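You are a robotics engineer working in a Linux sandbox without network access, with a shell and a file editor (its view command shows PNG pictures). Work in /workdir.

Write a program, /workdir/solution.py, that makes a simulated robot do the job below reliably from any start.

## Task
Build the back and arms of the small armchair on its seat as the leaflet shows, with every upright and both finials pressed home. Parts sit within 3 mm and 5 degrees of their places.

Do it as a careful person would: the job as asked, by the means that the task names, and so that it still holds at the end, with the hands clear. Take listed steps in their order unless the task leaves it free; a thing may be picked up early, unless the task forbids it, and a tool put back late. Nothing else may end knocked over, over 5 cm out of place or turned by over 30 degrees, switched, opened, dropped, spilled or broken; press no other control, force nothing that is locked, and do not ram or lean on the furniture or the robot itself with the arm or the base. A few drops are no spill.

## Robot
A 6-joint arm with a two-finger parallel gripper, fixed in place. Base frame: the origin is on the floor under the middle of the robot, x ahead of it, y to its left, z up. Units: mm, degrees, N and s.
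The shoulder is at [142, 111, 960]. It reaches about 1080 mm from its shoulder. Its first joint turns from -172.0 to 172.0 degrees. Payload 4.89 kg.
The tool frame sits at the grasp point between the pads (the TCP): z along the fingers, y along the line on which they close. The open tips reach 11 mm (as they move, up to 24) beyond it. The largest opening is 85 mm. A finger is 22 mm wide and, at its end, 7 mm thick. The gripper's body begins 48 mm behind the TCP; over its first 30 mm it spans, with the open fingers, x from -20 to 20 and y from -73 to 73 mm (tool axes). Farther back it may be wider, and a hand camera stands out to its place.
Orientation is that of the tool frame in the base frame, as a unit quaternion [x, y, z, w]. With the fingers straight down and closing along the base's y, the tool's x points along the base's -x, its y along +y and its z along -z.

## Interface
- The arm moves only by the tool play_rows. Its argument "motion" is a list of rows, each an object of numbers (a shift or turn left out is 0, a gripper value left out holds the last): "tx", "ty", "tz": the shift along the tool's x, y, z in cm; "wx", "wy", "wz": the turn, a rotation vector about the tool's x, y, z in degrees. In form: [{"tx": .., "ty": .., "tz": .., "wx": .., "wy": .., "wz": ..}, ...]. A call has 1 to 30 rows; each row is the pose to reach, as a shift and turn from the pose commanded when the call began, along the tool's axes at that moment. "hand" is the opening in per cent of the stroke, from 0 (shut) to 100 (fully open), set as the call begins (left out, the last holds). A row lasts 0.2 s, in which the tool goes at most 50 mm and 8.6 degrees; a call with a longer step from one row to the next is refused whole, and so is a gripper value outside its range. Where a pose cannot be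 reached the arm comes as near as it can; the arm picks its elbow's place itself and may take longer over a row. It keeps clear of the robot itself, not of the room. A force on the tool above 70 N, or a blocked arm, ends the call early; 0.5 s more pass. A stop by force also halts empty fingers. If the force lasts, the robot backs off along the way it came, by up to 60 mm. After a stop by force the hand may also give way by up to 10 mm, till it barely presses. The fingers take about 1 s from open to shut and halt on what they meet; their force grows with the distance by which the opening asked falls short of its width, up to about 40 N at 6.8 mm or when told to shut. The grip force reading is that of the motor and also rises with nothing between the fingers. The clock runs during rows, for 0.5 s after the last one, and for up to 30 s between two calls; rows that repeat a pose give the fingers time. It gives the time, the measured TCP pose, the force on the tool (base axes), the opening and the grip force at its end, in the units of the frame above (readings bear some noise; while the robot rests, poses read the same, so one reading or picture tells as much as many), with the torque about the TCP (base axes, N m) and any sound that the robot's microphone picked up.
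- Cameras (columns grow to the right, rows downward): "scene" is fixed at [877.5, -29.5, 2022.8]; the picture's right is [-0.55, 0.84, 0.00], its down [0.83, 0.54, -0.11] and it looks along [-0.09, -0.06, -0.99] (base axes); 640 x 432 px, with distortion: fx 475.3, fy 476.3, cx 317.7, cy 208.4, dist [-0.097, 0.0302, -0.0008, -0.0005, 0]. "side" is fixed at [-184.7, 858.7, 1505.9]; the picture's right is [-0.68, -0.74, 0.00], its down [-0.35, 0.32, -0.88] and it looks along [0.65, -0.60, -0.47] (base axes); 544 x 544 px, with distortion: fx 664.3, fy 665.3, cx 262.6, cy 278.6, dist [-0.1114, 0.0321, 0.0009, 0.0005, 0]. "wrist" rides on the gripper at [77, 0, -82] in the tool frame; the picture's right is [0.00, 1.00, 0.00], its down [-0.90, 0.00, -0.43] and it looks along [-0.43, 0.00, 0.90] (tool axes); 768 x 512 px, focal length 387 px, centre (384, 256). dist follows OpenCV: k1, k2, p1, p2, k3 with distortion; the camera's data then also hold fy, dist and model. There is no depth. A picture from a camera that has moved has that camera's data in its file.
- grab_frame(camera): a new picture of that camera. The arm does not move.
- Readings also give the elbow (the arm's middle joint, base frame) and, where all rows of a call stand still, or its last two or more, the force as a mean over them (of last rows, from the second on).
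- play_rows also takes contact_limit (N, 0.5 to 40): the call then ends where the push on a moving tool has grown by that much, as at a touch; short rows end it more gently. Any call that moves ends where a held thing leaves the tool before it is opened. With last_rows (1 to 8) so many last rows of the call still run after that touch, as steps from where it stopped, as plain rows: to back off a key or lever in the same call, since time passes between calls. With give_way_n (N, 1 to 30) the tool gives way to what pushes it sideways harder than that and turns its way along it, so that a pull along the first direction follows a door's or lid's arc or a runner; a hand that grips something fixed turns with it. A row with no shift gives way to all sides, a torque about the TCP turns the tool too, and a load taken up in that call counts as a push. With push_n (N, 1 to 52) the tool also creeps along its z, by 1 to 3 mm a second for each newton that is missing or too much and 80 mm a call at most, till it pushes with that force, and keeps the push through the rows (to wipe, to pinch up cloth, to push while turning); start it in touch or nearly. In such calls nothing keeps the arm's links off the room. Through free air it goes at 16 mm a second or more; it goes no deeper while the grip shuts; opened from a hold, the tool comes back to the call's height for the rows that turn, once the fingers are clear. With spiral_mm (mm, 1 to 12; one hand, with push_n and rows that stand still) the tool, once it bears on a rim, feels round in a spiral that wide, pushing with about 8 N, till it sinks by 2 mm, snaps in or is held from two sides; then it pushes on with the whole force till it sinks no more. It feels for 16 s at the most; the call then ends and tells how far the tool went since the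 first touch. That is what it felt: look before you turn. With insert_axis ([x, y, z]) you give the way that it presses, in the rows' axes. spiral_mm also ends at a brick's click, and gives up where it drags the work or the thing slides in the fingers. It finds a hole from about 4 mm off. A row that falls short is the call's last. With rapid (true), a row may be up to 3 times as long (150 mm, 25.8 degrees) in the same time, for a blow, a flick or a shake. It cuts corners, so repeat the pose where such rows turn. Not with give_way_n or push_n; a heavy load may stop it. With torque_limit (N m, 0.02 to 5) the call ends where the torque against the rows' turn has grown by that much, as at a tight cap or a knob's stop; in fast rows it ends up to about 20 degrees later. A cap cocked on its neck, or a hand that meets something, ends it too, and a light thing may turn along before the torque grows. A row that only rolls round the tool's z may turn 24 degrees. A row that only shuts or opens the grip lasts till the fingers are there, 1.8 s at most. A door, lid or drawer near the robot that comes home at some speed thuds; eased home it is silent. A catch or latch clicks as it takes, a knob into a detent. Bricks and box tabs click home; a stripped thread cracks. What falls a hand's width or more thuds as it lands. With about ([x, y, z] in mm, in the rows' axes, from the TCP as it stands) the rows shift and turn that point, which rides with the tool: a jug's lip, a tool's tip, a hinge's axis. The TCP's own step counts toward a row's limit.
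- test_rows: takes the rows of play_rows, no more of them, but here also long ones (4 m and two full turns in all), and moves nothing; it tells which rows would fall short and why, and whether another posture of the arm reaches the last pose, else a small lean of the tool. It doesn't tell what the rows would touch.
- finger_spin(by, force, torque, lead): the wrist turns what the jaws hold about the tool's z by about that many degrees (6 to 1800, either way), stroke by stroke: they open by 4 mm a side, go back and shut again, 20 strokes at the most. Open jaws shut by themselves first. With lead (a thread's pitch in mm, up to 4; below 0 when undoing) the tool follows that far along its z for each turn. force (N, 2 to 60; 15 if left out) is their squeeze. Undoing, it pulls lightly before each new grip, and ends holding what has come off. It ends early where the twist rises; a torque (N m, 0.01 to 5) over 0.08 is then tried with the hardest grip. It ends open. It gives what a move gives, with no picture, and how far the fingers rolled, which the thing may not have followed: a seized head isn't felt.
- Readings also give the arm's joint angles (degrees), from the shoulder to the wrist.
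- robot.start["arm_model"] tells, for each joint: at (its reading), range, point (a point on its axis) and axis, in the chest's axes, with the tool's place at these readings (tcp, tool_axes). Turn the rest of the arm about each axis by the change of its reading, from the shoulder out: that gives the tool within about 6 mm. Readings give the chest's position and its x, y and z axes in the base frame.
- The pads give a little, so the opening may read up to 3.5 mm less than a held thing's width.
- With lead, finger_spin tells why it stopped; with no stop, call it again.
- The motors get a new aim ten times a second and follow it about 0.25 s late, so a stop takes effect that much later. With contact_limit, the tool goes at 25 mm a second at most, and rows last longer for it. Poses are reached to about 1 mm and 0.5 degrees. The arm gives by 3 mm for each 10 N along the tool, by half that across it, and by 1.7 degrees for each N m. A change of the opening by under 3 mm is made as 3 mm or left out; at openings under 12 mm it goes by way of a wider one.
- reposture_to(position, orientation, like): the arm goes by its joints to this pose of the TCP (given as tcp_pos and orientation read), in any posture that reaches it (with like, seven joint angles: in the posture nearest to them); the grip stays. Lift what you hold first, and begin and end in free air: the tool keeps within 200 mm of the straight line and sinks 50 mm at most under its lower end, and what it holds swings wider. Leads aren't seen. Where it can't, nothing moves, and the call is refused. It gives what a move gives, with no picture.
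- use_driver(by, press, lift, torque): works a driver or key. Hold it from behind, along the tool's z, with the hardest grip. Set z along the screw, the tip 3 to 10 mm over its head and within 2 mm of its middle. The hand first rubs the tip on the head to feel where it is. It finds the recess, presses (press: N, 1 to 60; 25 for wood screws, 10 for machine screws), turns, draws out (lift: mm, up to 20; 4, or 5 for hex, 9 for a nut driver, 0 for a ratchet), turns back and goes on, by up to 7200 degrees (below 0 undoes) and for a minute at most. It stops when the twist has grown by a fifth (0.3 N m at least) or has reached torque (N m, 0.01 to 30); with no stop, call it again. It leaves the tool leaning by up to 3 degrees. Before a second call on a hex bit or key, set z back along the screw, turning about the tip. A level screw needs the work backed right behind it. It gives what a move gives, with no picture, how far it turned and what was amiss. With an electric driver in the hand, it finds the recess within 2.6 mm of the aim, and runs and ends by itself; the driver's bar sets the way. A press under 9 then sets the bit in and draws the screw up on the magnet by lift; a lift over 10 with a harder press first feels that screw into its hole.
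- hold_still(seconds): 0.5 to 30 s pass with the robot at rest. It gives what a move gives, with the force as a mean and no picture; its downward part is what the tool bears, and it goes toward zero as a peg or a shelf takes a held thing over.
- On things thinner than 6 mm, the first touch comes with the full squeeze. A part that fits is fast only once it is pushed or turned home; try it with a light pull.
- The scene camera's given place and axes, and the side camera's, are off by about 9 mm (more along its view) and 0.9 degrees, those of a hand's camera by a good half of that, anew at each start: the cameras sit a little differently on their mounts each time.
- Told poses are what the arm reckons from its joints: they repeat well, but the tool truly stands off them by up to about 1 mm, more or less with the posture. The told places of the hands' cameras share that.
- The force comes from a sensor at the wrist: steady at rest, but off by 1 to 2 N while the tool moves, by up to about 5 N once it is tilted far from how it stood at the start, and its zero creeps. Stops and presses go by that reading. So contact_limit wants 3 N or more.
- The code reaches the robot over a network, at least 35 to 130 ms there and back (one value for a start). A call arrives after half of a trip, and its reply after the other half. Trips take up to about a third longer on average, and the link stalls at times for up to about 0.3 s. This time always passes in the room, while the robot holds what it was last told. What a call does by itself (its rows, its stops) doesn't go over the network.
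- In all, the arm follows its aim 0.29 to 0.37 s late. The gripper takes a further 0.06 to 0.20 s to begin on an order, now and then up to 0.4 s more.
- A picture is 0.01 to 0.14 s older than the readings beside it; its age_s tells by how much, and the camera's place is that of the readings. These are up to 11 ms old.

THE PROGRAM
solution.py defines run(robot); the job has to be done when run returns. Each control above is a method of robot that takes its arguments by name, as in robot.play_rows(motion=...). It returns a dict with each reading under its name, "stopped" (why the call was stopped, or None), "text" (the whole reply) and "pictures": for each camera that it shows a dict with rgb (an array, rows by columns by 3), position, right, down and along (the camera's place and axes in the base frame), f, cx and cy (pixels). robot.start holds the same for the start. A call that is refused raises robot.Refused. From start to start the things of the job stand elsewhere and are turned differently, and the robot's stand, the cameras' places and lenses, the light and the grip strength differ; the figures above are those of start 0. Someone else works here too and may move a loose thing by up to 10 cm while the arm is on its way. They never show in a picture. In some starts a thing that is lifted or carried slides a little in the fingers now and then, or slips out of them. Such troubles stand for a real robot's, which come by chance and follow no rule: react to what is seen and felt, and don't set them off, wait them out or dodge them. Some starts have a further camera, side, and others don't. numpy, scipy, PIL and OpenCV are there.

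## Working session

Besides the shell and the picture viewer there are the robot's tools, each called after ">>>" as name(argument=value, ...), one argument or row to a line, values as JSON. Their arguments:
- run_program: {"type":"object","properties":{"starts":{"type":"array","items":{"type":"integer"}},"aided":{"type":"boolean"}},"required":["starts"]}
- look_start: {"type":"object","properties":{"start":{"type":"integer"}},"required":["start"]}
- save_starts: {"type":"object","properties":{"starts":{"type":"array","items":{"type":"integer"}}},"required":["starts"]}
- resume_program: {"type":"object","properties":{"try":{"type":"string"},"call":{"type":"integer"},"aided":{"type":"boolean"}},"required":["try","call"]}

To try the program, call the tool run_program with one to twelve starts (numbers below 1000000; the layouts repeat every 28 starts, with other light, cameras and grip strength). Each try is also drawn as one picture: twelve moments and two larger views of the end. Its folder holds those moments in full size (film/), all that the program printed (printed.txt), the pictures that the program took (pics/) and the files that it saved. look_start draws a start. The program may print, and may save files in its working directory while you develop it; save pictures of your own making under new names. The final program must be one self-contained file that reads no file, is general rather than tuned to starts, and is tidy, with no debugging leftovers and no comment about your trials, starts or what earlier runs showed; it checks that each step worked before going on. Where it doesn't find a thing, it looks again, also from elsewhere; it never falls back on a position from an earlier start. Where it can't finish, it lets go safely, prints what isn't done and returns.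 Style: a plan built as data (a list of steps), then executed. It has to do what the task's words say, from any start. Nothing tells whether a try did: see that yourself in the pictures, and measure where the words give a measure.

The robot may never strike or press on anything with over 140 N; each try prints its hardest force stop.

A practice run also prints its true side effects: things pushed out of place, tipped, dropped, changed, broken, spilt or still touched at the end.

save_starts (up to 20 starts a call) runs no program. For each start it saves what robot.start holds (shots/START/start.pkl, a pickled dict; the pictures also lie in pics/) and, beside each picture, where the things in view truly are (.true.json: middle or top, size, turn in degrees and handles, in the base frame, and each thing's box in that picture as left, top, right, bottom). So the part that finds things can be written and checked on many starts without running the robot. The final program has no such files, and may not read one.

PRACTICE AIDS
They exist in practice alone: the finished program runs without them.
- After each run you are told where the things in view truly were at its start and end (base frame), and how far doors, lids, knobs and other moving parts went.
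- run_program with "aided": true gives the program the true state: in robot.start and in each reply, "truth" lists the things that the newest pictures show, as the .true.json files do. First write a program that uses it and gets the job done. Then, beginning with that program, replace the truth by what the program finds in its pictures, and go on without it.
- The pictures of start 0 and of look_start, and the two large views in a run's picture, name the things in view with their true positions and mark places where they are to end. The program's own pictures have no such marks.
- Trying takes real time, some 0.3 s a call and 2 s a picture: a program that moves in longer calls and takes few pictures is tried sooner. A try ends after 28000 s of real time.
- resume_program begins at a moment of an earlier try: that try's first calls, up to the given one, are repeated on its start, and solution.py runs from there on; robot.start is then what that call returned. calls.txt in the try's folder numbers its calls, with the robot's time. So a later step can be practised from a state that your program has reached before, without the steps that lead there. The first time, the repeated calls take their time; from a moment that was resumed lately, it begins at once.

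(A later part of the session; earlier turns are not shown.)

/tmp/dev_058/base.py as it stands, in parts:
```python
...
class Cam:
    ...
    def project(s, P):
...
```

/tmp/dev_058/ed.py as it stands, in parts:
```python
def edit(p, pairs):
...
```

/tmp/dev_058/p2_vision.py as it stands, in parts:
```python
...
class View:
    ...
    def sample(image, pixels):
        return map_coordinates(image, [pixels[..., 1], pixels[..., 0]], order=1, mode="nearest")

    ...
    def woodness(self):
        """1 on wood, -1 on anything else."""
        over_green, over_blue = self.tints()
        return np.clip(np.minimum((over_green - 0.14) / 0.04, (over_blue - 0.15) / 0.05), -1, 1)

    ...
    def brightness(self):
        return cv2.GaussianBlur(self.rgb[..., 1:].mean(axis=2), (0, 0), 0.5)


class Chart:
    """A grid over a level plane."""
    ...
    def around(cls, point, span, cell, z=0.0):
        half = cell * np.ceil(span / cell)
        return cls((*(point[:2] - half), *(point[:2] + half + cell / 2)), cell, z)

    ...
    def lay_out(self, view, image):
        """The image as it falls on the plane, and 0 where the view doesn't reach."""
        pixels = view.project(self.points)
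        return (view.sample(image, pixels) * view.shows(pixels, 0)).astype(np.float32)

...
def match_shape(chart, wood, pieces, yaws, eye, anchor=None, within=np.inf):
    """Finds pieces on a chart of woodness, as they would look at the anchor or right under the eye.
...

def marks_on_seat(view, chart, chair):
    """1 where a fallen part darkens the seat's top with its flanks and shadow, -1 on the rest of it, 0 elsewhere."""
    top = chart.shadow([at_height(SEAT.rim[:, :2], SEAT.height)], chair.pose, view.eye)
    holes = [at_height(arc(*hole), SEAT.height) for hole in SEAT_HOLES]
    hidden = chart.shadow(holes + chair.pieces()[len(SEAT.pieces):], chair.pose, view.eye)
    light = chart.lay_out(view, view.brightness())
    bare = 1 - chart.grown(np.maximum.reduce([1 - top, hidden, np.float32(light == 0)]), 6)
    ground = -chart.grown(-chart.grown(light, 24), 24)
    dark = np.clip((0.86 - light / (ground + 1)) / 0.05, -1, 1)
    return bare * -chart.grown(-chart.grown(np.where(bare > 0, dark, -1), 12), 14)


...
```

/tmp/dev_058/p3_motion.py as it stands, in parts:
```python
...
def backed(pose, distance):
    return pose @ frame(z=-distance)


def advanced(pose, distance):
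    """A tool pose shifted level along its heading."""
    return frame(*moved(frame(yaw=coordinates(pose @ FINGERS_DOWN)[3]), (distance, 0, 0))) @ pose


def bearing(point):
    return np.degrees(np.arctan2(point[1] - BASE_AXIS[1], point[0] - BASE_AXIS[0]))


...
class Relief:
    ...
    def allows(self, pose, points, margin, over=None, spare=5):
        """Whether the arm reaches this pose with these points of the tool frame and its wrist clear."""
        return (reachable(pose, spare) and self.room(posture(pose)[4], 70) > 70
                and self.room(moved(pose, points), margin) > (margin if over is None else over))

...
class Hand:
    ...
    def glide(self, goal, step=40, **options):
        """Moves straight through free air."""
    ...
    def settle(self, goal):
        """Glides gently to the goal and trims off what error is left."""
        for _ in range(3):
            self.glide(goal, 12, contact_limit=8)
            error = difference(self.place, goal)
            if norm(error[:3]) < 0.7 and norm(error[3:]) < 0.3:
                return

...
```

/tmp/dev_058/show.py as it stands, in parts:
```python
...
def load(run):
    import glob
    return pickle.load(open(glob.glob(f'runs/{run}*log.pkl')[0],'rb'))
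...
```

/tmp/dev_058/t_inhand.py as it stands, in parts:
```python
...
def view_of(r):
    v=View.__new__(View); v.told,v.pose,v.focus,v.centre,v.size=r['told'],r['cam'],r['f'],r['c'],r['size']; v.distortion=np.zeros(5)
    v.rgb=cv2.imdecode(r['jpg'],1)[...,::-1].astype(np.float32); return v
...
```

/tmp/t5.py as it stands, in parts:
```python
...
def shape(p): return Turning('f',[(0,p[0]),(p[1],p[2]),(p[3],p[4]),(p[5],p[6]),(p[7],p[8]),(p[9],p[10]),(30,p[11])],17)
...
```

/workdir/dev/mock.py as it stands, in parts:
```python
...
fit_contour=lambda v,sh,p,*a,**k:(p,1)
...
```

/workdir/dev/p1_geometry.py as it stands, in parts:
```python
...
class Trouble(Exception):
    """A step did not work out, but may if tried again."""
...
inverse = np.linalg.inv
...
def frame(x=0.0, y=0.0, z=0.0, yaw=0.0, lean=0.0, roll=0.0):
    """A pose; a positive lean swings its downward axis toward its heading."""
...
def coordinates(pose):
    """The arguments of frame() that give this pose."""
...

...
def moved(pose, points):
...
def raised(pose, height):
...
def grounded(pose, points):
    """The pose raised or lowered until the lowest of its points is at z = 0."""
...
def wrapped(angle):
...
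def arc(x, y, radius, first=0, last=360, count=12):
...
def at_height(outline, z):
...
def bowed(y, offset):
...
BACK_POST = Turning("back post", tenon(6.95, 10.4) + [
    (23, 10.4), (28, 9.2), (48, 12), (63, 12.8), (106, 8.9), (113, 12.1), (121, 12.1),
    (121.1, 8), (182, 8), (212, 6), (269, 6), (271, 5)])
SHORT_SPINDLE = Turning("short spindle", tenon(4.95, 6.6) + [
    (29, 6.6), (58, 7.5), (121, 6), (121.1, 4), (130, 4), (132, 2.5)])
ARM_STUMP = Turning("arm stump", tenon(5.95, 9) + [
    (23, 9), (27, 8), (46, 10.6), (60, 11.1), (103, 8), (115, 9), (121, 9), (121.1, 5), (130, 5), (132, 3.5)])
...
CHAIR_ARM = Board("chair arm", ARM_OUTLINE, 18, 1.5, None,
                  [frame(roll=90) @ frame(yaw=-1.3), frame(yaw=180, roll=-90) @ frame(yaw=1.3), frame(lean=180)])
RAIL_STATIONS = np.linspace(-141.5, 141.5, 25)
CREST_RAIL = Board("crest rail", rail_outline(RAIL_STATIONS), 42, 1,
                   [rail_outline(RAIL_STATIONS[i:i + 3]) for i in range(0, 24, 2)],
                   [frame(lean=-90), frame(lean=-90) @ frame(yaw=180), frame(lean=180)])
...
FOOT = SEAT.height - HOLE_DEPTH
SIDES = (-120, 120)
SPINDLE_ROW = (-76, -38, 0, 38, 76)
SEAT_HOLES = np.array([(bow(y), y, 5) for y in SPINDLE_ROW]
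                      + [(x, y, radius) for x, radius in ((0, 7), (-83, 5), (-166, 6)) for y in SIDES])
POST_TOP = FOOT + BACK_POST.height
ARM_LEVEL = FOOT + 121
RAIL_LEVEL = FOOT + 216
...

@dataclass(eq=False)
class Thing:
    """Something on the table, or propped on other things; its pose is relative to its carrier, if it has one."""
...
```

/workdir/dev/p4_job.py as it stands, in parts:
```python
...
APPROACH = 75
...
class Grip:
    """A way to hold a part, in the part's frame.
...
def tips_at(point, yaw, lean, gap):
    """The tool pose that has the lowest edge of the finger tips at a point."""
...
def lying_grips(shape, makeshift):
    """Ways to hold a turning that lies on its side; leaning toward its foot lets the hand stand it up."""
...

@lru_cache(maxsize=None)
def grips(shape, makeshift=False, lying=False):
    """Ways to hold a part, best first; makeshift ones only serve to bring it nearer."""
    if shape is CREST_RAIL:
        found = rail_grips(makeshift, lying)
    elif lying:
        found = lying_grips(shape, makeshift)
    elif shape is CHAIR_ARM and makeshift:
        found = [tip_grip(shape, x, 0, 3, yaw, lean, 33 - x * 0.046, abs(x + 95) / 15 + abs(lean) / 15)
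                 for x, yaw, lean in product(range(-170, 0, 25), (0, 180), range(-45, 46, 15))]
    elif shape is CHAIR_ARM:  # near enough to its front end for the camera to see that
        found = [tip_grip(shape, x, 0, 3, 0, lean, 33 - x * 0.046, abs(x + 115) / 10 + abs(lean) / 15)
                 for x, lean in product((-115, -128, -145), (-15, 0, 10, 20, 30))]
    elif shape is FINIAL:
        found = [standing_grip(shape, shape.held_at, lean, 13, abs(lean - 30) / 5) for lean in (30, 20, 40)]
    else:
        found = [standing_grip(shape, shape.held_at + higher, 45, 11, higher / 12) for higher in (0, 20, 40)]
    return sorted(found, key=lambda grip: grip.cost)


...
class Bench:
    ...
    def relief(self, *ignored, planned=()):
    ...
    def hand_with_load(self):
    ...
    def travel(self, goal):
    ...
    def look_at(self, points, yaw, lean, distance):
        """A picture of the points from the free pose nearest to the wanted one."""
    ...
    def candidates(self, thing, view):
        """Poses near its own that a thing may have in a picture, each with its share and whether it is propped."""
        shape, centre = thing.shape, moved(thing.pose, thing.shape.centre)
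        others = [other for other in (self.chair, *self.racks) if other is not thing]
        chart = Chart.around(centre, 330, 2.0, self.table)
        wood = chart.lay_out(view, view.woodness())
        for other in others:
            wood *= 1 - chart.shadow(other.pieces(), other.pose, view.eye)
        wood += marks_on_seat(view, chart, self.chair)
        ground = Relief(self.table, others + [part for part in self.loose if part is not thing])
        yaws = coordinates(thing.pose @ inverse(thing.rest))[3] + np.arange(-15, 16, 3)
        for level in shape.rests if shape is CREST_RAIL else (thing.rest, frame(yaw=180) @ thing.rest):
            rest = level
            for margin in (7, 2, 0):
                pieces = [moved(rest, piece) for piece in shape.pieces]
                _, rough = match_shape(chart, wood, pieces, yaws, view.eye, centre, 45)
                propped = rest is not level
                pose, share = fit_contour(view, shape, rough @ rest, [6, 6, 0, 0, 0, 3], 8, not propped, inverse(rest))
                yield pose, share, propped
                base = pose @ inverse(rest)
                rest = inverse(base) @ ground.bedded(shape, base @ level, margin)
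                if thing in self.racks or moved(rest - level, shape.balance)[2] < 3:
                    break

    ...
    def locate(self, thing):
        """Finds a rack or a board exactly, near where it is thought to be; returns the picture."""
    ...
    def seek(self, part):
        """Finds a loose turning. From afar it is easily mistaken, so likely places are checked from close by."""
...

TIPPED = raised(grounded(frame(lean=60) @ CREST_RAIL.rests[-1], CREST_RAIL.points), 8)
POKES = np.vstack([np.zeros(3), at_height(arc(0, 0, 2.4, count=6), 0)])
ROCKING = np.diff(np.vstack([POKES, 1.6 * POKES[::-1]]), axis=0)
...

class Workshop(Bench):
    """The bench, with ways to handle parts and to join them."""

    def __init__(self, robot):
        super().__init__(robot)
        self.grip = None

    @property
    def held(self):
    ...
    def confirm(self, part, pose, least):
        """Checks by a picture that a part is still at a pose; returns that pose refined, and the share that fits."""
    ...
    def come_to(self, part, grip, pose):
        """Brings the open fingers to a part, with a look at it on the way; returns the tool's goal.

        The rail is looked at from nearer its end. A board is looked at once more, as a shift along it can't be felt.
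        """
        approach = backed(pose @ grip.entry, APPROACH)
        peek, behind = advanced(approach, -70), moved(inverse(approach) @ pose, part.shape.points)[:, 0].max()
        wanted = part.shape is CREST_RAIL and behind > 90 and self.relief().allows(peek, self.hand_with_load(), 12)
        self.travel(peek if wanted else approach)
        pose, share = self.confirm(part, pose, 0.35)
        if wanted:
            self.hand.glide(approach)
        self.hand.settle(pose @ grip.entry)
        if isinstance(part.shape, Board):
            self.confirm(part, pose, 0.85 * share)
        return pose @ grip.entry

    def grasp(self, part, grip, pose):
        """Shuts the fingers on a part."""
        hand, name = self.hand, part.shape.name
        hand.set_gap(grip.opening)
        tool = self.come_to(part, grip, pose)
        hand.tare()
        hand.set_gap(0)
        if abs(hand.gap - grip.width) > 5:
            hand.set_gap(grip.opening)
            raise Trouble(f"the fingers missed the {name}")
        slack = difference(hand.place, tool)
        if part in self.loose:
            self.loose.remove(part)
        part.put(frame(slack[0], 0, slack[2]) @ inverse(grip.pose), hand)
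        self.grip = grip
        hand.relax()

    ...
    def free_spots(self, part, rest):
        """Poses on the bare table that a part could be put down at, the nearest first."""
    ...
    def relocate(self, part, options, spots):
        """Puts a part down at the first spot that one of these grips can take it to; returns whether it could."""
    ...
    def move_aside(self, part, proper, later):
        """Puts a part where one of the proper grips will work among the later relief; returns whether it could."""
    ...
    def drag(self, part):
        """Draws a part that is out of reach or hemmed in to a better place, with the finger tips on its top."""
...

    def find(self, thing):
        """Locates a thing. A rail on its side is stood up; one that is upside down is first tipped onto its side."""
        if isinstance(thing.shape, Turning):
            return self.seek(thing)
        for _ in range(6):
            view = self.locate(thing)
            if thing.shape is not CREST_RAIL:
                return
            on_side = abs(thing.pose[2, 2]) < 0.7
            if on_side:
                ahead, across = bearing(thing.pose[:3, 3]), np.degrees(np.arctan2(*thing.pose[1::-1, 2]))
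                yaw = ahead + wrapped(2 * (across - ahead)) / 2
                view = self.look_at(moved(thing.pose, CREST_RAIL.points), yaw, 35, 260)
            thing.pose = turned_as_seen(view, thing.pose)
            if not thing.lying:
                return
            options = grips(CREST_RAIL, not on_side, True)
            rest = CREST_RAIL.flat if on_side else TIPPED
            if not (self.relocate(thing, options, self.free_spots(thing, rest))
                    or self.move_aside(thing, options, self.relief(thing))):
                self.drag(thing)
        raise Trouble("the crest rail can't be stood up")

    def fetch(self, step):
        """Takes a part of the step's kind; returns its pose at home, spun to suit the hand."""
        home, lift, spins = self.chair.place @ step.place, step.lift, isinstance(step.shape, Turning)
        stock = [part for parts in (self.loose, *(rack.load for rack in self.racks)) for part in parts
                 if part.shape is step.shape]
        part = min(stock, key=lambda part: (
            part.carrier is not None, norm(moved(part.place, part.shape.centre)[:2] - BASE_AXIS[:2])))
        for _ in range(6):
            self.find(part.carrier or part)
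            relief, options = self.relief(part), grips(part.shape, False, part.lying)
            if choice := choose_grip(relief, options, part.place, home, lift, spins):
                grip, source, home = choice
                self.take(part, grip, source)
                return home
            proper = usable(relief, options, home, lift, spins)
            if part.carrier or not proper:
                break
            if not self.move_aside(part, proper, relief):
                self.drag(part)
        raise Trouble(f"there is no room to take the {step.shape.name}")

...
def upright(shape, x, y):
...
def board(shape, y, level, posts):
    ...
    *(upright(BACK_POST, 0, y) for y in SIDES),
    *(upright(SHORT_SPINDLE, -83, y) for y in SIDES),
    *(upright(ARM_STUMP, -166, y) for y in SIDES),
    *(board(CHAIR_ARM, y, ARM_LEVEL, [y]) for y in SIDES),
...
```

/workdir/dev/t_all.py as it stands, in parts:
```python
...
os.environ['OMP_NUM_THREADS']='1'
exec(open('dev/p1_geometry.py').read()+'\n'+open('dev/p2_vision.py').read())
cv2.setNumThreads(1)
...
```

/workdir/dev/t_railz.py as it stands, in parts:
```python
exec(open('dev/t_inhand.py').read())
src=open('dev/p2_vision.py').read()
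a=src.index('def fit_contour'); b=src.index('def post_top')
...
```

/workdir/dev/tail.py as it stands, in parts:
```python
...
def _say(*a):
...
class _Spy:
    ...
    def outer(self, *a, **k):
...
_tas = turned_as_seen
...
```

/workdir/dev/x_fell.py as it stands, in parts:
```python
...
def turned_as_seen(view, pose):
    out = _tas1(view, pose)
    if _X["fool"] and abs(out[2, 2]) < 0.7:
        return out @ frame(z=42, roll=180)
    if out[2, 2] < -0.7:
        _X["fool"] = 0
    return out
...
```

```bash
cd /workdir && cat dev/tail.py dev/resume.sh dev/x_drop.py dev/x_par.py; cat dev/mock.py
```

```text
# ================================================================ development only
import warnings as _wn; _wn.simplefilter("ignore")
import pickle as _pk, time as _tm, traceback as _tb, inspect as _ins
np.set_printoptions(suppress=True, linewidth=220, precision=1)
_LOG, _S = [], {"truth": None, "n": 0, "calls": 0, "pics": 0, "time": 0}


def _say(*a):
    print(f"[{_S['calls']}]", *a)


def _callers():
    import sys
    f, out = sys._getframe(2), []
    while f and len(out) < 9:
        if not f.f_code.co_name.startswith("<"):
            out.append(f.f_code.co_name)
        f = f.f_back
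    return out


class _Spy:
    def __init__(self, robot):
        self.r, self.start = robot, robot.start
        self.Refused = robot.Refused

    def __getattr__(self, name):
        def call(**k):
            out = getattr(self.r, name)(**k)
            _S["calls"] += 1
            _S["time"] = out.get("time", _S["time"])
            if out.get("truth") is not None:
                _S["truth"] = out["truth"]
            if name == "play_rows":
                opts = {a: round(b, 1) if isinstance(b, float) else b for a, b in k.items() if a not in ("motion", "insert_axis")}
                who = _callers()
                held = _S["shop"].hand.load if "shop" in _S else []
                slid, _S["gap"] = held and abs(out["finger_gap"] - _S.get("gap", 0)) > 0.45, out["finger_gap"]
                if slid or set(who) & {"shift", "set_gap"} or out["stopped"] or out.get("heard") or "reach" in out["text"]:
                    _say("  ", "<".join(who[1:4]), opts or "", np.array(out["tcp_pos"]), "F", np.array(out.get("mean force", out["contact_force"])), "M%.2f" % norm(out["moment"][:2]), "gap", out["finger_gap"], out["finger_force"],
                         (out["stopped"] or "").replace("the force on the tool changed by as much as was asked; the commanded pose now lies on the row's line, as far along as the tool got", "touch"), out.get("heard", ""), out["text"][:250] if "reach" in out["text"] or "spiral" in who else "")
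            return out
        return call


def _things():
    t = _S["truth"]
    return t["things"] if isinstance(t, dict) else t or []


def _true(name, near):
    t = [x for x in _things() if name in x["name"]]
    if not t:
        return ""
    x = min(t, key=lambda x: norm(np.array(x["centre"]) - near))
    return f"true-fit {np.array(x['centre']) - near} yaw {x.get('yaw')} tilt {x.get('tilt')}"


_fit = fit_contour
_pending = []


def _mid(shape):
    return np.r_[(shape.points.max(0) + shape.points.min(0))[:2] / 2, shape.height / 2]


def _record(who, view, shape, pose, out, share):
    _say(f"fit#{len(_LOG)}", who, shape.name, "moved", difference(pose, out), f"share {share:.2f} yaw {coordinates(out)[3]:.1f}", _true(shape.name, moved(out, _mid(shape))))
    _LOG.append(dict(who=who, shape=shape.name, pose=pose, out=out, share=share, told=view.told, cam=view.pose, f=view.focus, c=view.centre, size=view.size, truth=_S["truth"],
                     tool=_S["shop"].hand.place, jpg=cv2.imencode(".jpg", view.rgb.astype(np.uint8)[..., ::-1], [1, 95])[1]))


def fit_contour(view, shape, pose, *a, **k):
    out, share = _fit(view, shape, pose, *a, **k)
    who = _callers()[0]
    if who in ("locate", "candidates", "agreement", "see_in_hand", "fit", "post_top", "see_threaded"):
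        _pending.append((view, shape, out, share))
    elif who != "hop" or share <= 0.6:
        _record(who, view, shape, pose, out, share)
    return out, share


def _wrap(cls, name, thing_of):
    inner = getattr(cls, name)

    def outer(self, *a, **k):
        thing = thing_of(self, *a)
        before = thing.place
        _pending.clear()
        try:
            return inner(self, *a, **k)
        finally:
            own = [p for p in _pending if p[1] is thing.shape]
            if own:
                own = [p for p in own if p[0] is own[-1][0]]
                view, shape, out, share = min(own, key=lambda p: (round(norm(p[2] - thing.place), 1) > 0, -p[3]))
                _record(name + " " + " ".join(f"{p[3]:.2f}" for p in own[:2]), view, shape, before, out, share)
    setattr(cls, name, outer)


_wrap(Bench, "locate", lambda s, t, *a: t)
_pin = Bench.pinpoint


def _pin2(self, part):
    _pending.clear()
    out = _pin(self, part)
    _say("pinpoint", out, part.propped, [round(float(p[3]), 2) for p in _pending[-3:]], moved(part.pose, part.shape.centre), _true(part.shape.name, moved(part.pose, _mid(part.shape))))
    return out


Bench.pinpoint = _pin2
_wrap(Workshop, "see_in_hand", lambda s, *a: s.held)
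_joint = Workshop.see_hole


def _joint2(self, *a):
    out = _joint(*a)
    _say("joint", out[:2])
    return out


Workshop.see_hole = _joint2
_feel = Workshop.feel_down


def _feel2(self, *a):
    out = _feel(self, *a)
    _say(f"left {out:.1f}")
    return out


Workshop.feel_down = _feel2
_ptop = post_top


def post_top(view, place, guesses):
    _pending.clear()
    out = _ptop(view, place, guesses)
    _, shape, pose, share = max(_pending, key=lambda p: p[3])
    _record("post_top", view, shape, frame(*place - BACK_POST.height * UP), pose, share)
    return out


_thr = Workshop.see_threaded


def _thr2(self, step, home):
    _pending.clear()
    try:
        return _thr(self, step, home)
    finally:
        if _pending:
            ends = [(a[3] + b[3], a, b) for a, b in zip(_pending[2::4], _pending[3::4])]
            _, a, (view, shape, pose, share) = max(ends, key=lambda e: e[0])
            _record("threaded " + " ".join(f"{e[1][3]:.2f},{e[2][3]:.2f}@{e[2][2][2, 3] - home[2, 3]:.1f}" for e in ends) + f" top {moved(pose, shape.rim)[:, 2].max() - home[2, 3]:.1f}", view, shape, home, pose, share)


Workshop.see_threaded = _thr2
_hop = Workshop.hop


def _hop2(self, goal):
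    out = _hop(self, goal)
    if not out:
        _say("HOPFAIL", self.hand.place[:3, 3], self.hand.gap)
    return out


Workshop.hop = _hop2
_lev = Workshop.level_out


def _lev2(self, points):
    out = _lev(self, points)
    _say(f"level {out - self.table - (ARM_LEVEL if self.held.shape is CHAIR_ARM else RAIL_LEVEL):.1f}")
    return out


Workshop.level_out = _lev2
_cal = calibrate


def calibrate(views, seat):
    m, s, e = _cal(views, seat)
    _say("calibrated", difference(np.eye(4), m).round(2).tolist(), coordinates(s).round(2).tolist(), round(e, 2))
    return m, s, e


_find = Survey.find


def _find2(self, thing, *a, **k):
    pose, share = _find(self, thing, *a, **k)
    _say("find", thing.shape.name, coordinates(pose), f"{share:.2f}", _true(thing.shape.name, moved(pose, _mid(thing.shape))))
    return pose, share


Survey.find = _find2
_init = Workshop.__init__


def _init2(self, robot):
    _init(self, robot)
    _S["shop"] = self


Workshop.__init__ = _init2
_tinit = Trouble.__init__


def _tinit2(self, *a):
    _tinit(self, *a)
    _say("TROUBLE", *a, "in", "<".join(_callers()[:4]))


Trouble.__init__ = _tinit2
_run = run
_SHAPES = {s.name: s for s in (LONG_SPINDLE, BACK_POST, SHORT_SPINDLE, ARM_STUMP, FINIAL, CHAIR_ARM, CREST_RAIL, TALL_RACK, SHORT_RACK, SEAT, LEAFLET)}
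_STATES = {}


def _dump(t):
    return (t.shape.name, t.pose.tolist(), [_dump(x) for x in t.load])


def _undump(d, carrier=None):
    t = Thing(_SHAPES[d[0]], np.eye(4))
    t.put(np.array(d[1]), carrier)
    for x in d[2]:
        _undump(x, t)
    return t


def _state(s):
    chart, top = s.table_top
    return dict(call=_S["calls"], mount=s.mount.tolist(), table=float(s.table), err=s.scene_error.tolist(), chair=_dump(s.chair), racks=[_dump(r) for r in s.racks],
                leaflet=_dump(s.leaflet), loose=[_dump(b) for b in s.loose], hull=cv2.convexHull(chart.points[top > 0][:, :2].astype(np.float32))[:, 0].tolist())


def _restore(s, d):
    _S["calls"] = d["call"]
    s.mount, s.table, s.scene_error = np.array(d["mount"]), d["table"], np.array(d["err"])
    s.chair, s.leaflet = _undump(d["chair"]), _undump(d["leaflet"])
    s.racks, s.loose = [_undump(x) for x in d["racks"]], [_undump(x) for x in d["loose"]]
    chart = Chart(TABLE_AREA, 4.0, TABLE_HEIGHT)
    s.table_top = chart, np.zeros(chart.shape, np.float32)
    chart.paint(s.table_top[1], np.array(d["hull"]), 1)


_carry = Workshop.carry_out
_FROM, _UNTIL, _STATE = 0, 99, None


def _carry2(self, step):
    k = PLAN.index(step)
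    if k < _FROM or k > _UNTIL:
        return
    if k == _FROM and _STATE:
        _restore(self, _STATE)
    if k:
        _STATES[k] = _state(self)
    _say(f"=== step {k} {step.name} t={_S['time']:.0f}")
    return _carry(self, step)


Workshop.carry_out = _carry2


def run(robot):
    t = _tm.time()
    try:
        _run(_Spy(robot))
    except Exception:
        print(_tb.format_exc())
    _pk.dump(_LOG, open("log.pkl", "wb"))
    _pk.dump(_STATES, open("states.pkl", "wb"))
    print(("." + " " * 700 + "\n") * 2, end="")
    print("calls", _S["calls"], "real", round(_tm.time() - t), "cpu", round(_tm.process_time()))


_tas = turned_as_seen


def turned_as_seen(view, pose):
    out = _tas(view, pose)
    row = np.array(SPINDLE_ROW)
    eye = moved(inverse(pose), view.eye)
    h, w = view.sample(view.brightness() + 1, view.project([moved(pose, at_height(bowed(y, 0), 42 * (eye[2] > 0))) for y in (row, row + 19)]))
    _say("holes", (h / w).round(2).tolist(), "eye", eye, "TURNED" if out is not pose else "")
    return out
#!/bin/bash
# resume.sh RUN STEP [UNTIL] [extras]
cd /workdir
python - $1 $2 ${3:-99} <<'Q'
import sys,glob,pickle
f=glob.glob(f'runs/{sys.argv[1]}/states.pkl')[0]; k=int(sys.argv[2]); d=pickle.load(open(f,'rb'))[k]
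open('dev/res.py','w').write(f'\n_FROM, _UNTIL, _STATE = {k}, {sys.argv[3]}, {d!r}\n'); print(f, 'call', d['call'])
Q
shift; shift; shift
dev/build.sh tail res "$@"

import sys as _sys
_glide0 = Hand.glide
_DROP = {"left": _AFTER}
def _glidex(self, goal, step=40, **options):
    if self.load and self.load[0].shape is _WHAT and "travel" in _callers() and _DROP["left"] is not None:
        a, b = hand_coordinates(self.place), hand_coordinates(goal)
        length = norm(b[:3] - a[:3])
        if length > _DROP["left"]:
            _glide0(self, frame(*(a + (b - a) * _DROP["left"] / length)) @ FINGERS_DOWN, step)
            _DROP["left"] = None
            _say("INJECT", self.place[:3, 3])
            way = (b - a)[:3] / length @ self.place[:3, :3]
            self.play([np.r_[way * 12 * k, 0, 0, 0] for k in range(1, 6)], hand=float(100 * (self.gap + 5) / STROKE))
            self.set_gap(0)
            raise Trouble("injected drop")
        _DROP["left"] -= length
    return _glide0(self, goal, step, **options)
Hand.glide = _glidex
_WHAT, _AFTER = CREST_RAIL, np.random.default_rng(int(_tm.time())).uniform(10, 110)
"""planning only, on the saved starts with true places"""
import pickle,json,time,sys,os
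for n in ('p1_geometry','p2_vision','p3_motion','p4_job'): exec(open(f'dev/{n}.py').read())
np.set_printoptions(suppress=True,linewidth=200,precision=0)
def world(i):
    d=pickle.load(open(f'shots/{i}/start.pkl','rb'))
    T=[]
    for cam in ('scene','side','wrist'):
        f=f'shots/{i}/pics/000_{cam}.true.json'
        if os.path.exists(f):
            for x in json.load(open(f))['things']:
                if not any(y['centre']==x['centre'] for y in T): T.append(x)
    class R: start=d; Refused=KeyError
    s=Workshop(R); v=View(d['pictures']['scene']); s.table_top=table_top(v); sv=Survey(v,*s.table_top)
    by=lambda n:[x for x in T if x['name']==n]
    s.chair.pose,share=sv.find(s.chair); s.leaflet.pose,_=sv.find(s.leaflet)
    if share<0.55 or len(by('back post'))<2 or len(by('arm stump'))<2 or len(by('chair arm'))<2 or not by('curved crest rail'): return None
    for rack,n,off in ((s.racks[0],'back post',84),(s.racks[1],'arm stump',56)):
        c=np.mean([x['centre'] for x in by(n)],0); rack.pose=frame(c[0],c[1],740,by(n)[0]['yaw']+90)@frame(-off)
    sv.discount(s.chair); sv.discount(s.racks[0]); p,sh=sv.find(s.racks[1])
    if sh>0.8:
        s.scene_error=frame(*(s.racks[1].pose-p)[:2,3]); s.chair.pose=s.scene_error@s.chair.pose; s.leaflet.pose=s.scene_error@s.leaflet.pose; s.table_top[0].shift(s.scene_error)
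    s.loose=[Thing(CHAIR_ARM,frame(*x['centre'][:2],740,x['yaw']+90)@frame(89.3)) for x in by('chair arm')]
    x=by('curved crest rail')[0]; s.loose.append(Thing(CREST_RAIL,frame(*x['centre'][:2],740,x['yaw']+90)@frame(-8)))
    return s
OUT=[]
def setpose(h,p,gap=None):
    h.reading=dict(tcp_pos=p[:3,3],orientation=Rotation.from_matrix(p[:3,:3]).as_quat(),finger_gap=h.gap if gap is None else gap,contact_force=[0,0,0])
    return True
Hand.glide=lambda h,g,step=0,**k:setpose(h,g)
def _shift(h,way,step,limit=None):
    setpose(h,frame(*way)@h.place); return not(limit and way[2]<0)
Hand.shift=_shift
Hand.press=lambda *a:True
Hand.lift=lambda h,z:setpose(h,raised(h.place,z))
Hand.set_gap=lambda h,g:setpose(h,h.place,g or h.width)
Bench.look=lambda *a:None
turned_as_seen=lambda v,p:p
Hand.relax=lambda *a:None
def _locate(s,t):
    c=moved(t.pose,t.shape.centre); s.look_at(moved(t.pose,np.vstack(t.shape.pieces)),bearing(c),25,330)
Bench.locate=_locate
fit_contour=lambda v,sh,p,*a,**k:(p,1)
_take=Workshop.take
def take(s,part,g,pose):
    s.hand.width=g.width; co=coordinates(g.pose@FINGERS_DOWN); sh=part.shape
    r=roomiest(s.relief(part),pose,g.entry,g.opening,LIFT,False)[1]
    OUT.append(str(r)+(f'({co[0] if sh is CHAIR_ARM else co[1]:.0f},{co[3]:.0f},{co[4]:.0f},{g.roll})' if isinstance(sh,Board) else f'({co[4]:.0f})' if sh is FINIAL else '' if g.hinge[2,3]==60 else f'@{g.hinge[2,3]:.0f}'))
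    _take(s,part,g,pose)
Workshop.take=take
def enter(s,step,home):
    OUT[-1]+='/'+str(roomiest(s.relief(),home,s.grip.pose,s.grip.opening,step.lift,False)[1])
    if step.place[2,3]==FOOT and not s.relief().leeway([raised(home@frame(-18),HOLE_DEPTH)@s.grip.pose],hand_points(round(s.grip.width))): OUT[-1]+='T!'
    vp=s.viewpoint(step,home); s.travel(vp)
    s.bring(home)
Workshop.enter=enter
post_top=lambda v,place,g:(1,place)
Workshop.slip_over=lambda s,step,home,tops:enter(s,step,home)
Workshop.lower=lambda s,step,*a:s.let_go(step.place,s.chair)
_thr=Workshop.see_threaded
def thr(s,step,home):
    Bench.look=lambda b,*a:OUT.append('v%.0f'%np.degrees(np.arccos(unit(moved(b.hand.place,CAMERA)-moved(home,step.shape.centre))[2])))
    try: return _thr(s,step,home)
    finally: Bench.look=lambda *a:None
Workshop.see_threaded=thr
_drag=Workshop.drag
def drag(s,b):
    p=b.pose; _drag(s,b); OUT.append(f'DRAG{norm(b.pose-p):.0f}')
Workshop.drag=drag
_put=Workshop.put_down
def put(s,spot): OUT[-1]+=f'->{moved(spot,s.held.shape.centre)[:2]}'; _put(s,spot)
Workshop.put_down=put
if __name__=='__main__':
  for i in map(int,sys.argv[1:]):
    s=world(i)
    if s is None: print(i,'hidden'); continue
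    t=time.time(); setpose(s.hand,PARKING[0]); OUT.clear(); worst=0
    for step in PLAN[1:]:
        t1=time.time()
        try: step.action(s,step)
        except Trouble as e:
            import traceback; print(i,[f.name for f in traceback.extract_tb(e.__traceback__)],e,OUT,s.hand.place[:3,3])
            OUT.append(f'<{step.name}: {e}>')
            if s.hand.load: s.held.put(step.place if step.shape else NOWHERE,s.chair)
            setpose(s.hand,PARKING[0])
        worst=max(worst,time.time()-t1)
    print(i,s.chair.pose[:2,3],*OUT,f't={time.time()-t:.0f}/{worst:.0f}',flush=True)
```

```bash
cd /workdir && grep -h "holes \[" runs/*/printed.txt | grep -v "eye \[ *[-0-9.]* *[-0-9.]* *[23][0-9][0-9]\.[0-9]\] $" | tail -30; cat dev/t_inhand.py | head -30; cat > dev/t_under.py <<'E'
exec(open('dev/t_inhand.py').read())
import glob
def ratio(v,shape,pose,holes,r):
    top=moved(inverse(pose),v.eye)[2]>0
    L=v.brightness()+1
    disc=np.vstack([np.zeros(2),arc(0,0,r/2,count=6),arc(0,0,r)])
    out=[]
    for row in holes:
        out.append([v.sample(L,v.project(moved(pose,at_height(disc+h,shape.height*top)))).min() for h in row])
    return top,np.array(out[0])/np.array(out[1])
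row=np.array(SPINDLE_ROW)
RH=[bowed(y,0) for y in (row,row+19)]; AH=[np.array([(-83,0),(-166,0)]),np.array([(-60,0),(-143,0)])]
res={}
for f in sorted(glob.glob('runs/0[3-6]*/log.pkl')):
    for r in pickle.load(open(f,'rb')):
        if r['who'].startswith('locate') and r['shape'] in('crest rail','chair arm') and r['share']>0.55:
            v=view_of(r); rail=r['shape']=='crest rail'
            top,q=ratio(v,CREST_RAIL if rail else CHAIR_ARM,r['out'],RH if rail else AH,3)
            up=r['out'][2,2]
            if up<0.7 or np.median(q)<0.88: print(f[5:-8],r['shape'],round(up,2),top,q.round(2).tolist(),moved(inverse(r['out']),v.eye).round())
            else: res.setdefault(r['shape'],[]).append(np.median(q))
for k,x in res.items(): print(k,len(x),np.round(min(x),2),np.round(max(x),2))
E
python dev/t_under.py
```

```text
[887] holes [0.30000001192092896, 1.100000023841858, 1.0, 0.949999988079071, 1.9199999570846558] eye [-183.2  -59.4  189.3] 
[901] holes [0.9800000190734863, 1.0700000524520874, 0.9800000190734863, 0.9599999785423279, 0.8700000047683716] eye [-183.6    0.9  198.8] 
[923] holes [0.9900000095367432, 1.0199999809265137, 1.0099999904632568, 1.0, 0.9300000071525574] eye [172.2 -46.4 298. ] 
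[812] holes [0.9900000095367432, 1.0099999904632568, 0.9900000095367432, 0.9900000095367432, 0.9200000166893005] eye [-176.6   57.   293. ] 
[860] holes [0.75, 0.6700000166893005, 0.5600000023841858, 0.6299999952316284, 0.5600000023841858] eye [-176.1   -2.2 -162.2] 
[880] holes [0.3499999940395355, 0.30000001192092896, 0.2800000011920929, 0.36000001430511475, 0.3199999928474426] eye [180.5  33.9 291.5] TURNED
[902] holes [0.699999988079071, 0.6299999952316284, 0.6000000238418579, 0.5400000214576721, 0.47999998927116394] eye [-176.7   -2.  -163.1] 
[818] holes [0.9599999785423279, 1.0499999523162842, 1.0099999904632568, 0.8799999952316284, 0.9200000166893005] eye [-175.9   -1.8 -162.6] TURNED
[861] holes [1.0099999904632568, 1.0399999618530273, 1.0499999523162842, 1.0199999809265137, 0.8700000047683716] eye [164.1  46.8 290. ] 
[32] holes [0.9900000095367432, 1.0399999618530273, 1.0, 1.0199999809265137, 0.8600000143051147] eye [119.5 -48.7 322. ] 
[31] holes [0.9700000286102295, 1.0099999904632568, 0.9800000190734863, 1.0, 0.8899999856948853] eye [-188.6   94.5  335. ] 
[842] holes [0.9900000095367432, 1.0099999904632568, 0.9800000190734863, 0.9900000095367432, 0.8899999856948853] eye [-178.3   40.8  291. ] 
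[821] holes [0.9800000190734863, 1.0299999713897705, 1.0099999904632568, 1.0, 0.8899999856948853] eye [169.5 -87.8 290. ] 
[729] holes [0.9800000190734863, 1.0199999809265137, 0.9900000095367432, 0.9900000095367432, 0.8899999856948853] eye [-178.9   42.   291. ] 
[916] holes [1.0199999809265137, 1.059999942779541, 0.9700000286102295, 0.9700000286102295, 0.8399999737739563] eye [161.3  54.4 300. ] 
[888] holes [0.949999988079071, 1.0299999713897705, 1.0099999904632568, 0.9900000095367432, 0.8999999761581421] eye [184.7 -64.5 299. ] 
[32] holes [0.9800000190734863, 1.0299999713897705, 1.0099999904632568, 0.9800000190734863, 0.8799999952316284] eye [175.9 -55.3 297. ] 
[810] holes [0.9800000190734863, 1.0299999713897705, 1.0099999904632568, 1.0, 0.8899999856948853] eye [171.2 -67.4 296. ] 
[99] holes [0.9800000190734863, 1.0499999523162842, 1.0, 1.0099999904632568, 0.8999999761581421] eye [156.4 -88.1 286. ] 
[33] holes [1.0099999904632568, 1.0399999618530273, 1.0099999904632568, 1.0299999713897705, 0.8999999761581421] eye [152.1 101.9 290. ] 
[842] holes [1.0, 1.0700000524520874, 0.9700000286102295, 0.9900000095367432, 0.8600000143051147] eye [-190.3  -30.7  293. ] 
[890] holes [0.9800000190734863, 1.0099999904632568, 0.9800000190734863, 0.9800000190734863, 0.8799999952316284] eye [-177.    44.7  291. ] 
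import sys,glob,pickle,time
for n in ('p1_geometry','p2_vision'): exec(open(f'dev/{n}.py').read())
np.set_printoptions(suppress=True,linewidth=200,precision=1)
SH={s.name:s for s in (LONG_SPINDLE, BACK_POST, SHORT_SPINDLE, ARM_STUMP, FINIAL, CHAIR_ARM, CREST_RAIL)}
def view_of(r):
    v=View.__new__(View); v.told,v.pose,v.focus,v.centre,v.size=r['told'],r['cam'],r['f'],r['c'],r['size']; v.distortion=np.zeros(5)
    v.rgb=cv2.imdecode(r['jpg'],1)[...,::-1].astype(np.float32); return v
def records(pat,names):
    for f in sorted(glob.glob(f'runs/{pat}/log.pkl')):
        for i,r in enumerate(pickle.load(open(f,'rb'))):
            if r['who'].startswith('see_in_hand') and r['shape'] in names and r['truth']:
                T=r['truth']; T=T['things'] if isinstance(T,dict) else T
                sh=SH[r['shape']]; mid=np.r_[(sh.points.max(0)+sh.points.min(0))[:2]/2,sh.height/2]
                c=[x for x in T if sh.name in x['name']]
                if c: yield f[5:-8]+f':{i}',r,sh,mid,min(c,key=lambda x:norm(np.array(x['centre'])-moved(r['out'],mid)))
def tilt(p): return np.degrees(np.arccos(min(1,p[2,2])))
041_start5106 crest rail 0.0 True [1.100000023841858, 0.18000000715255737, 0.9700000286102295, 0.949999988079071, 0.7200000286102295] [-260.  -83.  174.]
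041_start5106 crest rail 0.0 True [1.1100000143051147, 1.190000057220459, 0.9800000190734863, 1.1399999856948853, 0.8999999761581421] [-296.   19.  147.]
041_start5106 crest rail 0.0 True [1.0700000524520874, 1.2100000381469727, 1.0399999618530273, 0.949999988079071, 0.8399999737739563] [-296.   20.  148.]
041_start5106 crest rail 0.0 False [0.5299999713897705, 0.8799999952316284, 1.100000023841858, 0.8500000238418579, 0.9300000071525574] [-268.   94. -143.]
041_start5106 crest rail 0.0 False [0.6299999952316284, 0.8799999952316284, 1.090000033378601, 0.7799999713897705, 0.8600000143051147] [-268.   95. -143.]
042_start5106 crest rail 0.0 True [1.2699999809265137, 0.18000000715255737, 0.949999988079071, 0.9599999785423279, 0.7699999809265137] [-261.  -83.  174.]
042_start5106 crest rail 0.0 True [1.0199999809265137, 1.1699999570846558, 1.059999942779541, 0.9399999976158142, 0.8299999833106995] [-269.  -73.  186.]
042_start5106 crest rail 0.0 False [0.4000000059604645, 0.3100000023841858, 0.4099999964237213, 0.5799999833106995, 0.27000001072883606] [-286.  -68. -211.]
042_start5106 crest rail 0.0 False [0.3799999952316284, 0.5299999713897705, 0.4000000059604645, 0.5299999713897705, 0.5400000214576721] [-284. -119. -165.]
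042_start5106 crest rail 0.0 False [0.4099999964237213, 0.41999998688697815, 0.6100000143051147, 0.2199999988079071, 0.5099999904632568] [-285. -119. -166.]
042_start5106 crest rail 0.0 False [0.3700000047683716, 0.44999998807907104, 0.44999998807907104, 0.46000000834465027, 0.20999999344348907] [-285. -115. -167.]
042_start5106 crest rail 0.0 False [0.4099999964237213, 0.49000000953674316, 0.4699999988079071, 0.5899999737739563, 0.33000001311302185] [-284. -114. -170.]
042_start5106 crest rail 0.0 True [1.0099999904632568, 1.090000033378601, 0.9700000286102295, 0.9200000166893005, 0.7900000214576721] [-262.  -22.  183.]
042_start5106 crest rail 0.0 False [0.4699999988079071, 0.5099999904632568, 0.4699999988079071, 0.46000000834465027, 0.25999999046325684] [-285. -123. -165.]
042_start5106 crest rail 0.0 False [0.4000000059604645, 0.5299999713897705, 0.3799999952316284, 0.4699999988079071, 0.38999998569488525] [-285. -114. -169.]
042_start5106 crest rail 0.0 False [0.5699999928474426, 0.5899999737739563, 0.7699999809265137, 0.6899999976158142, 0.7300000190734863] [-285. -131. -172.]
042_start5106 crest rail 0.0 False [0.6299999952316284, 0.6899999976158142, 0.7400000095367432, 0.8700000047683716, 0.75] [-297.   -9. -110.]
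042_start5106 crest rail 0.0 False [0.4000000059604645, 0.44999998807907104, 0.46000000834465027, 0.3100000023841858, 0.4300000071525574] [-286.  -74. -198.]
042_start5106 crest rail 0.0 False [0.3700000047683716, 0.38999998569488525, 0.5099999904632568, 0.550000011920929, 0.33000001311302185] [-284.  -68. -197.]
042_start5106 crest rail 0.0 False [0.36000001430511475, 0.3799999952316284, 0.47999998927116394, 0.5299999713897705, 0.33000001311302185] [-261.  -61. -172.]
043_start5106 crest rail 0.0 True [1.2100000381469727, 0.20000000298023224, 0.9700000286102295, 0.9800000190734863, 1.1299999952316284] [-261.  -84.  177.]
043_start5106 crest rail 0.0 True [1.0099999904632568, 1.0800000429153442, 1.0299999713897705, 0.949999988079071, 0.9200000166893005] [-269.  -72.  186.]
046_start5111 crest rail 0.0 False [0.550000011920929, 0.5600000023841858, 0.5699999928474426, 0.44999998807907104, 0.38999998569488525] [-255.  -21. -172.]
046_start5111 crest rail 1.0 True [0.25999999046325684, 0.2199999988079071, 0.2199999988079071, 0.30000001192092896, 0.20999999344348907] [180.  34. 292.]
046_start5111 crest rail 0.0 False [0.9900000095367432, 1.0399999618530273, 1.0299999713897705, 0.9200000166893005, 0.8899999856948853] [-292.    6. -117.]
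046_start5111 crest rail 0.0 True [1.0399999618530273, 1.0199999809265137, 1.0199999809265137, 0.949999988079071, 0.9300000071525574] [-264.   51.  202.]
046_start5111 crest rail 0.0 True [1.059999942779541, 1.0700000524520874, 0.9800000190734863, 0.9700000286102295, 0.9399999976158142] [-264.   47.  202.]
046_start5111 crest rail 0.0 True [1.059999942779541, 1.059999942779541, 0.9599999785423279, 1.0, 0.9100000262260437] [-261.   47.  200.]
046_start5111 crest rail 0.0 True [1.0399999618530273, 1.0700000524520874, 0.9800000190734863, 1.0199999809265137, 0.9100000262260437] [-262.   47.  201.]
046_start5111 crest rail 0.0 True [1.059999942779541, 1.0499999523162842, 0.9700000286102295, 1.0, 0.9100000262260437] [-263.   47.  202.]
046_start5111 crest rail 0.0 True [1.0700000524520874, 1.059999942779541, 0.9800000190734863, 1.0099999904632568, 0.9100000262260437] [-263.   45.  201.]
048_start5111 crest rail 0.0 False [0.9800000190734863, 0.9700000286102295, 1.0099999904632568, 0.8999999761581421, 0.9800000190734863] [-255.  -36. -183.]
chair arm 259 0.92 1.07
crest rail 148 0.94 1.05
```

```bash
cd /workdir && cat > /tmp/e1.py <<'E'
import sys; sys.path.insert(0,'dev')
from ed import edit
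edit('dev/p1_geometry.py',[
("""                  [frame(roll=90) @ frame(yaw=-1.3), frame(yaw=180, roll=-90) @ frame(yaw=1.3), frame(lean=180)])
""","""                  [frame(yaw=180), frame(roll=90) @ frame(yaw=-1.3), frame(yaw=180, roll=-90) @ frame(yaw=1.3)])
"""),
("""POST_TOP = FOOT + BACK_POST.height
""","""POST_TOP = FOOT + BACK_POST.height
"""),
("""@dataclass(eq=False)
class Thing:""","""def blind_holes(shape, offset):
    \"\"\"Where the uprights enter a board's underside, or spots that lie by the offset beside these along the board.\"\"\"
    if shape is CHAIR_ARM:
        return np.outer(np.add(ARM_ROW, offset), [1, 0, 0])
    return at_height(bowed(np.add(SPINDLE_ROW, offset), 0), 0)


@dataclass(eq=False)
class Thing:"""),
("""SPINDLE_ROW = (-76, -38, 0, 38, 76)
""","""SPINDLE_ROW = (-76, -38, 0, 38, 76)
ARM_ROW = (-83, -166)
"""),
("""for x, radius in ((0, 7), (-83, 5), (-166, 6)) for y in SIDES])""","""for x, radius in zip((0, *ARM_ROW), (7, 5, 6)) for y in SIDES])"""),
])
edit('dev/p2_vision.py',[
(("def turned_as_seen(view, pose):","def marks_on_seat"),'''def turned_as_seen(view, shape, pose):
    """A board's pose, turned over if need be: only the shade in its blind holes tells its underside from its top."""
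    top_shows = moved(inverse(pose), view.eye)[2] > 0
    disc = at_height(np.vstack([arc(0, 0, 1.2), arc(0, 0, 3)]), shape.height * top_shows)
    spots = [moved(pose, blind_holes(shape, offset)[:, None] + disc) for offset in (0, 19)]
    holes, wood = view.sample(view.brightness() + 1, view.project(spots)).min(axis=-1)
    return pose @ frame(z=shape.height, roll=180) if (np.median(holes / wood) < 0.8) == top_shows else pose


'''),
])
edit('dev/p4_job.py',[
('''@lru_cache(maxsize=None)
def grips(''','''def edge_grips():
    """Ways to hold an arm that lies on its edge: across its thickness."""
    for rest, x, yaw, lean in product(CHAIR_ARM.rests[2:], range(-70, 71, 35), (0, 180), range(-45, 46, 15)):
        yield Grip(inverse(rest) @ tips_at((x, 0, 18), yaw, lean, CHAIR_ARM.height),
                   inverse(rest) @ frame(x, 0, 26, yaw), CHAIR_ARM.height, abs(x) / 15 + abs(lean) / 15)


@lru_cache(maxsize=None)
def grips('''),
("""    elif lying:
        found = lying_grips(shape, makeshift)
""","""    elif lying:
        found = edge_grips() if shape is CHAIR_ARM else lying_grips(shape, makeshift)
"""),
("""        for level in shape.rests if shape is CREST_RAIL else (thing.rest, frame(yaw=180) @ thing.rest):""",
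"""        for level in shape.rests if shape in (CHAIR_ARM, CREST_RAIL) else (thing.rest, frame(yaw=180) @ thing.rest):"""),
("""TIPPED = raised(grounded(frame(lean=60) @ CREST_RAIL.rests[-1], CREST_RAIL.points), 8)
""",""),
("""class Workshop(Bench):""",'''def righted(board):
    """The pose at which to let go of a fallen board, so that it stands upright or at least comes nearer to that."""
    shape, rest = board.shape, board.rest
    if shape is CHAIR_ARM:
        tipped = frame(roll=50 * np.sign(rest[2, 1])) @ frame(*-shape.centre)
    elif rest[2, 2] < -0.7:
        tipped = frame(lean=60) @ rest
    else:
        return shape.flat
    return raised(grounded(tipped, shape.points), 8)


class Workshop(Bench):'''),
(('''    def find(self, thing):
        """Locates a thing. A rail''',"    def fetch("),'''    def find(self, thing):
        """Locates a thing. A board on its side is stood up; a rail that is upside down is first tipped on its side."""
        shape = thing.shape
        if isinstance(shape, Turning):
            return self.seek(thing)
        for _ in range(6):
            view = self.locate(thing)
            on_side = abs(thing.pose[2, 2]) < 0.7
            if on_side:
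                ahead, across = bearing(thing.pose[:3, 3]), np.degrees(np.arctan2(*thing.pose[1::-1, 2]))
                yaw = ahead + wrapped(2 * (across - ahead)) / 2
                view = self.look_at(moved(thing.pose, shape.points), yaw, 35, 260)
            if on_side or shape is CREST_RAIL:
                thing.pose = turned_as_seen(view, shape, thing.pose)
            if not thing.lying:
                return
            options = grips(shape, not on_side, True)
            if not (self.relocate(thing, options, self.free_spots(thing, righted(thing)))
                    or self.move_aside(thing, options, self.relief(thing))):
                self.drag(thing)
        raise Trouble(f"the {shape.name} can't be stood up")

'''),
(('''        The rail is looked at from nearer its end.''','''    def grasp('''),'''        The rail is looked at from nearer its end. A board is looked at once more between the fingers, as a shift
        along it can't be felt; where that picture leaves doubt, the first look is repeated.
        """
        approach = backed(pose @ grip.entry, APPROACH)
        peek, behind = advanced(approach, -70), moved(inverse(approach) @ pose, part.shape.points)[:, 0].max()
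        wanted = part.shape is CREST_RAIL and behind > 90 and self.relief().allows(peek, self.hand_with_load(), 12)
        stops, share = [peek, approach] if wanted else [approach], 0.41
        self.travel(stops[0])
        for doubted in (False, True):
            pose, share = self.confirm(part, pose, 0.85 * share)
            for stop in stops[1:]:
                self.hand.glide(stop)
            self.hand.settle(pose @ grip.entry)
            if doubted or isinstance(part.shape, Turning):
                break
            try:
                self.confirm(part, pose, 0.85 * share)
                break
            except Trouble:
                for stop in stops[::-1]:
                    self.hand.glide(stop, 20)
        return pose @ grip.entry

'''),
("upright(SHORT_SPINDLE, -83, y)","upright(SHORT_SPINDLE, ARM_ROW[0], y)"),
("upright(ARM_STUMP, -166, y)","upright(ARM_STUMP, ARM_ROW[1], y)"),
])
edit('dev/mock.py',[("turned_as_seen=lambda v,p:p","turned_as_seen=lambda v,s,p:p")])
edit('dev/tail.py',[(("def turned_as_seen(view, pose):",'''    return out\n\x00'''),"")]) if 0 else None
s=open('dev/tail.py').read(); s=s[:s.index("def turned_as_seen(view, pose):")]+'''def turned_as_seen(view, shape, pose):
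    out = _tas(view, shape, pose)
    eye = moved(inverse(pose), view.eye)
    disc = at_height(np.vstack([arc(0, 0, 1.2), arc(0, 0, 3)]), shape.height * (eye[2] > 0))
    h, w = view.sample(view.brightness() + 1, view.project([moved(pose, blind_holes(shape, o)[:, None] + disc) for o in (0, 19)])).min(axis=-1)
    _say("holes", " ".join(f"{q:.2f}" for q in h / w), "eye", eye, "TURNED" if out is not pose else "")
    return out
'''
open('dev/tail.py','w').write(s)
E
python /tmp/e1.py; cat dev/x_fell.py; sed -i 's/def turned_as_seen(view, pose):/def turned_as_seen(view, shape, pose):/; s/_tas1(view, pose)/_tas1(view, shape, pose)/' dev/x_fell.py
cat > dev/t_edge2.py <<'E'
exec(open('dev/t_inhand.py').read())
for n in ('p3_motion','p4_job'): exec(open(f'dev/{n}.py').read())
sh=CHAIR_ARM
def fits(r):
    v=view_of(r); c=moved(r['out'],sh.centre); yaw=coordinates(r['out'])[3]
    chart=Chart.around(c,330,2.0,r['out'][2,3]); wood=chart.lay_out(v,v.woodness()); out=[]
    for rest in sh.rests:
        _,rough=match_shape(chart,wood,[moved(rest,p) for p in sh.pieces],yaw+np.arange(-15,16,3),v.eye,c,45)
        out.append(fit_contour(v,sh,rough@rest,[6,6,0,0,0,3],8,True,inverse(rest)))
    return v,out
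v,o=fits(pickle.load(open('runs/063_start135/log.pkl','rb'))[87])
p=max(o,key=lambda f:f[1])[0]; print([round(float(f[1]),2) for f in o],coordinates(p),coordinates(turned_as_seen(v,sh,p)),moved(inverse(p),v.eye))
gaps=[]
for f in sorted(glob.glob('runs/0[56]*/log.pkl')):
    if '135' in f: continue
    for r in pickle.load(open(f,'rb')):
        if r['who'].startswith('locate') and r['shape']=='chair arm' and r['share']>0.55 and r['out'][2,2]>0.999:
            v,o=fits(r); s=[x[1] for x in o]; gaps.append(max(s[:2])-max(s[2:]))
            if gaps[-1]<0.15: print(f,np.round(s,2).tolist(),moved(inverse(r['out']),v.eye))
print(len(gaps),np.percentile(np.array(gaps)*100,[0,5,50,100]))
E
python dev/t_edge2.py
```

```text
_slip0, _tas1, _find0 = Workshop.slip_over, turned_as_seen, Workshop.find
_X = {"n": 0, "fool": 0}
def _slipx(self, step, home, tops):
    if step.shape is not CREST_RAIL:
        return _slip0(self, step, home, tops)
    if _X["n"] >= len(_CASES):
        raise DeadEnd("test")
    lean, skip, _X["fool"] = _CASES[_X["n"]]
    _X["n"] += 1
    part, relief = self.held, self.relief()
    for spot in self.free_spots(part, raised(grounded(frame(lean=lean) @ part.shape.flat, part.shape.points), 6)):
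        tool = spot @ self.grip.pose
        if relief.leeway([tool, raised(tool, LIFT), backed(tool, APPROACH)], hand_points(self.grip.opening)) > 5:
            skip -= 1
            if skip < 0:
                break
    _say("INJECT", lean, spot[:3, 3], spot[:3, 2], _X)
    self.put_down(spot)
    self.loose.remove(part); self.lose(part)
    self.take_stock([*self.racks, *self.loose])
    self.fetch(step)
    return _slipx(self, step, home, tops)
Workshop.slip_over = _slipx
def turned_as_seen(view, pose):
    out = _tas1(view, pose)
    if _X["fool"] and abs(out[2, 2]) < 0.7:
        return out @ frame(z=42, roll=180)
    if out[2, 2] < -0.7:
        _X["fool"] = 0
    return out
_CASES = [(69, 0, 0), (69, 4, 1), (69, 9, 0), (66, 14, 0), (69, 2, 0)]
[0.72, 0.58, 0.98, 0.63] [ 610.3 -538.5  757.3 -127.2   -1.3   90. ] [ 596.  -527.6  757.3 -127.2   -1.3  -90. ] [-91.2 269.5 192.5]
runs/051_start111/log.pkl [0.87, 0.42, 0.79, 0.58] [-186.8  159.3  286.1]
runs/058_start124/log.pkl [0.81, 0.69, 0.68, 0.54] [-200.   144.9  284.9]
runs/058_start124/log.pkl [0.81, 0.6, 0.72, 0.5] [-196.7  142.7  285.9]
runs/063_start131/log.pkl [0.71, 0.61, 0.62, 0.47] [-217.2  139.   276.6]
132 [ 7.7 17.  31.4 67.3]
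```

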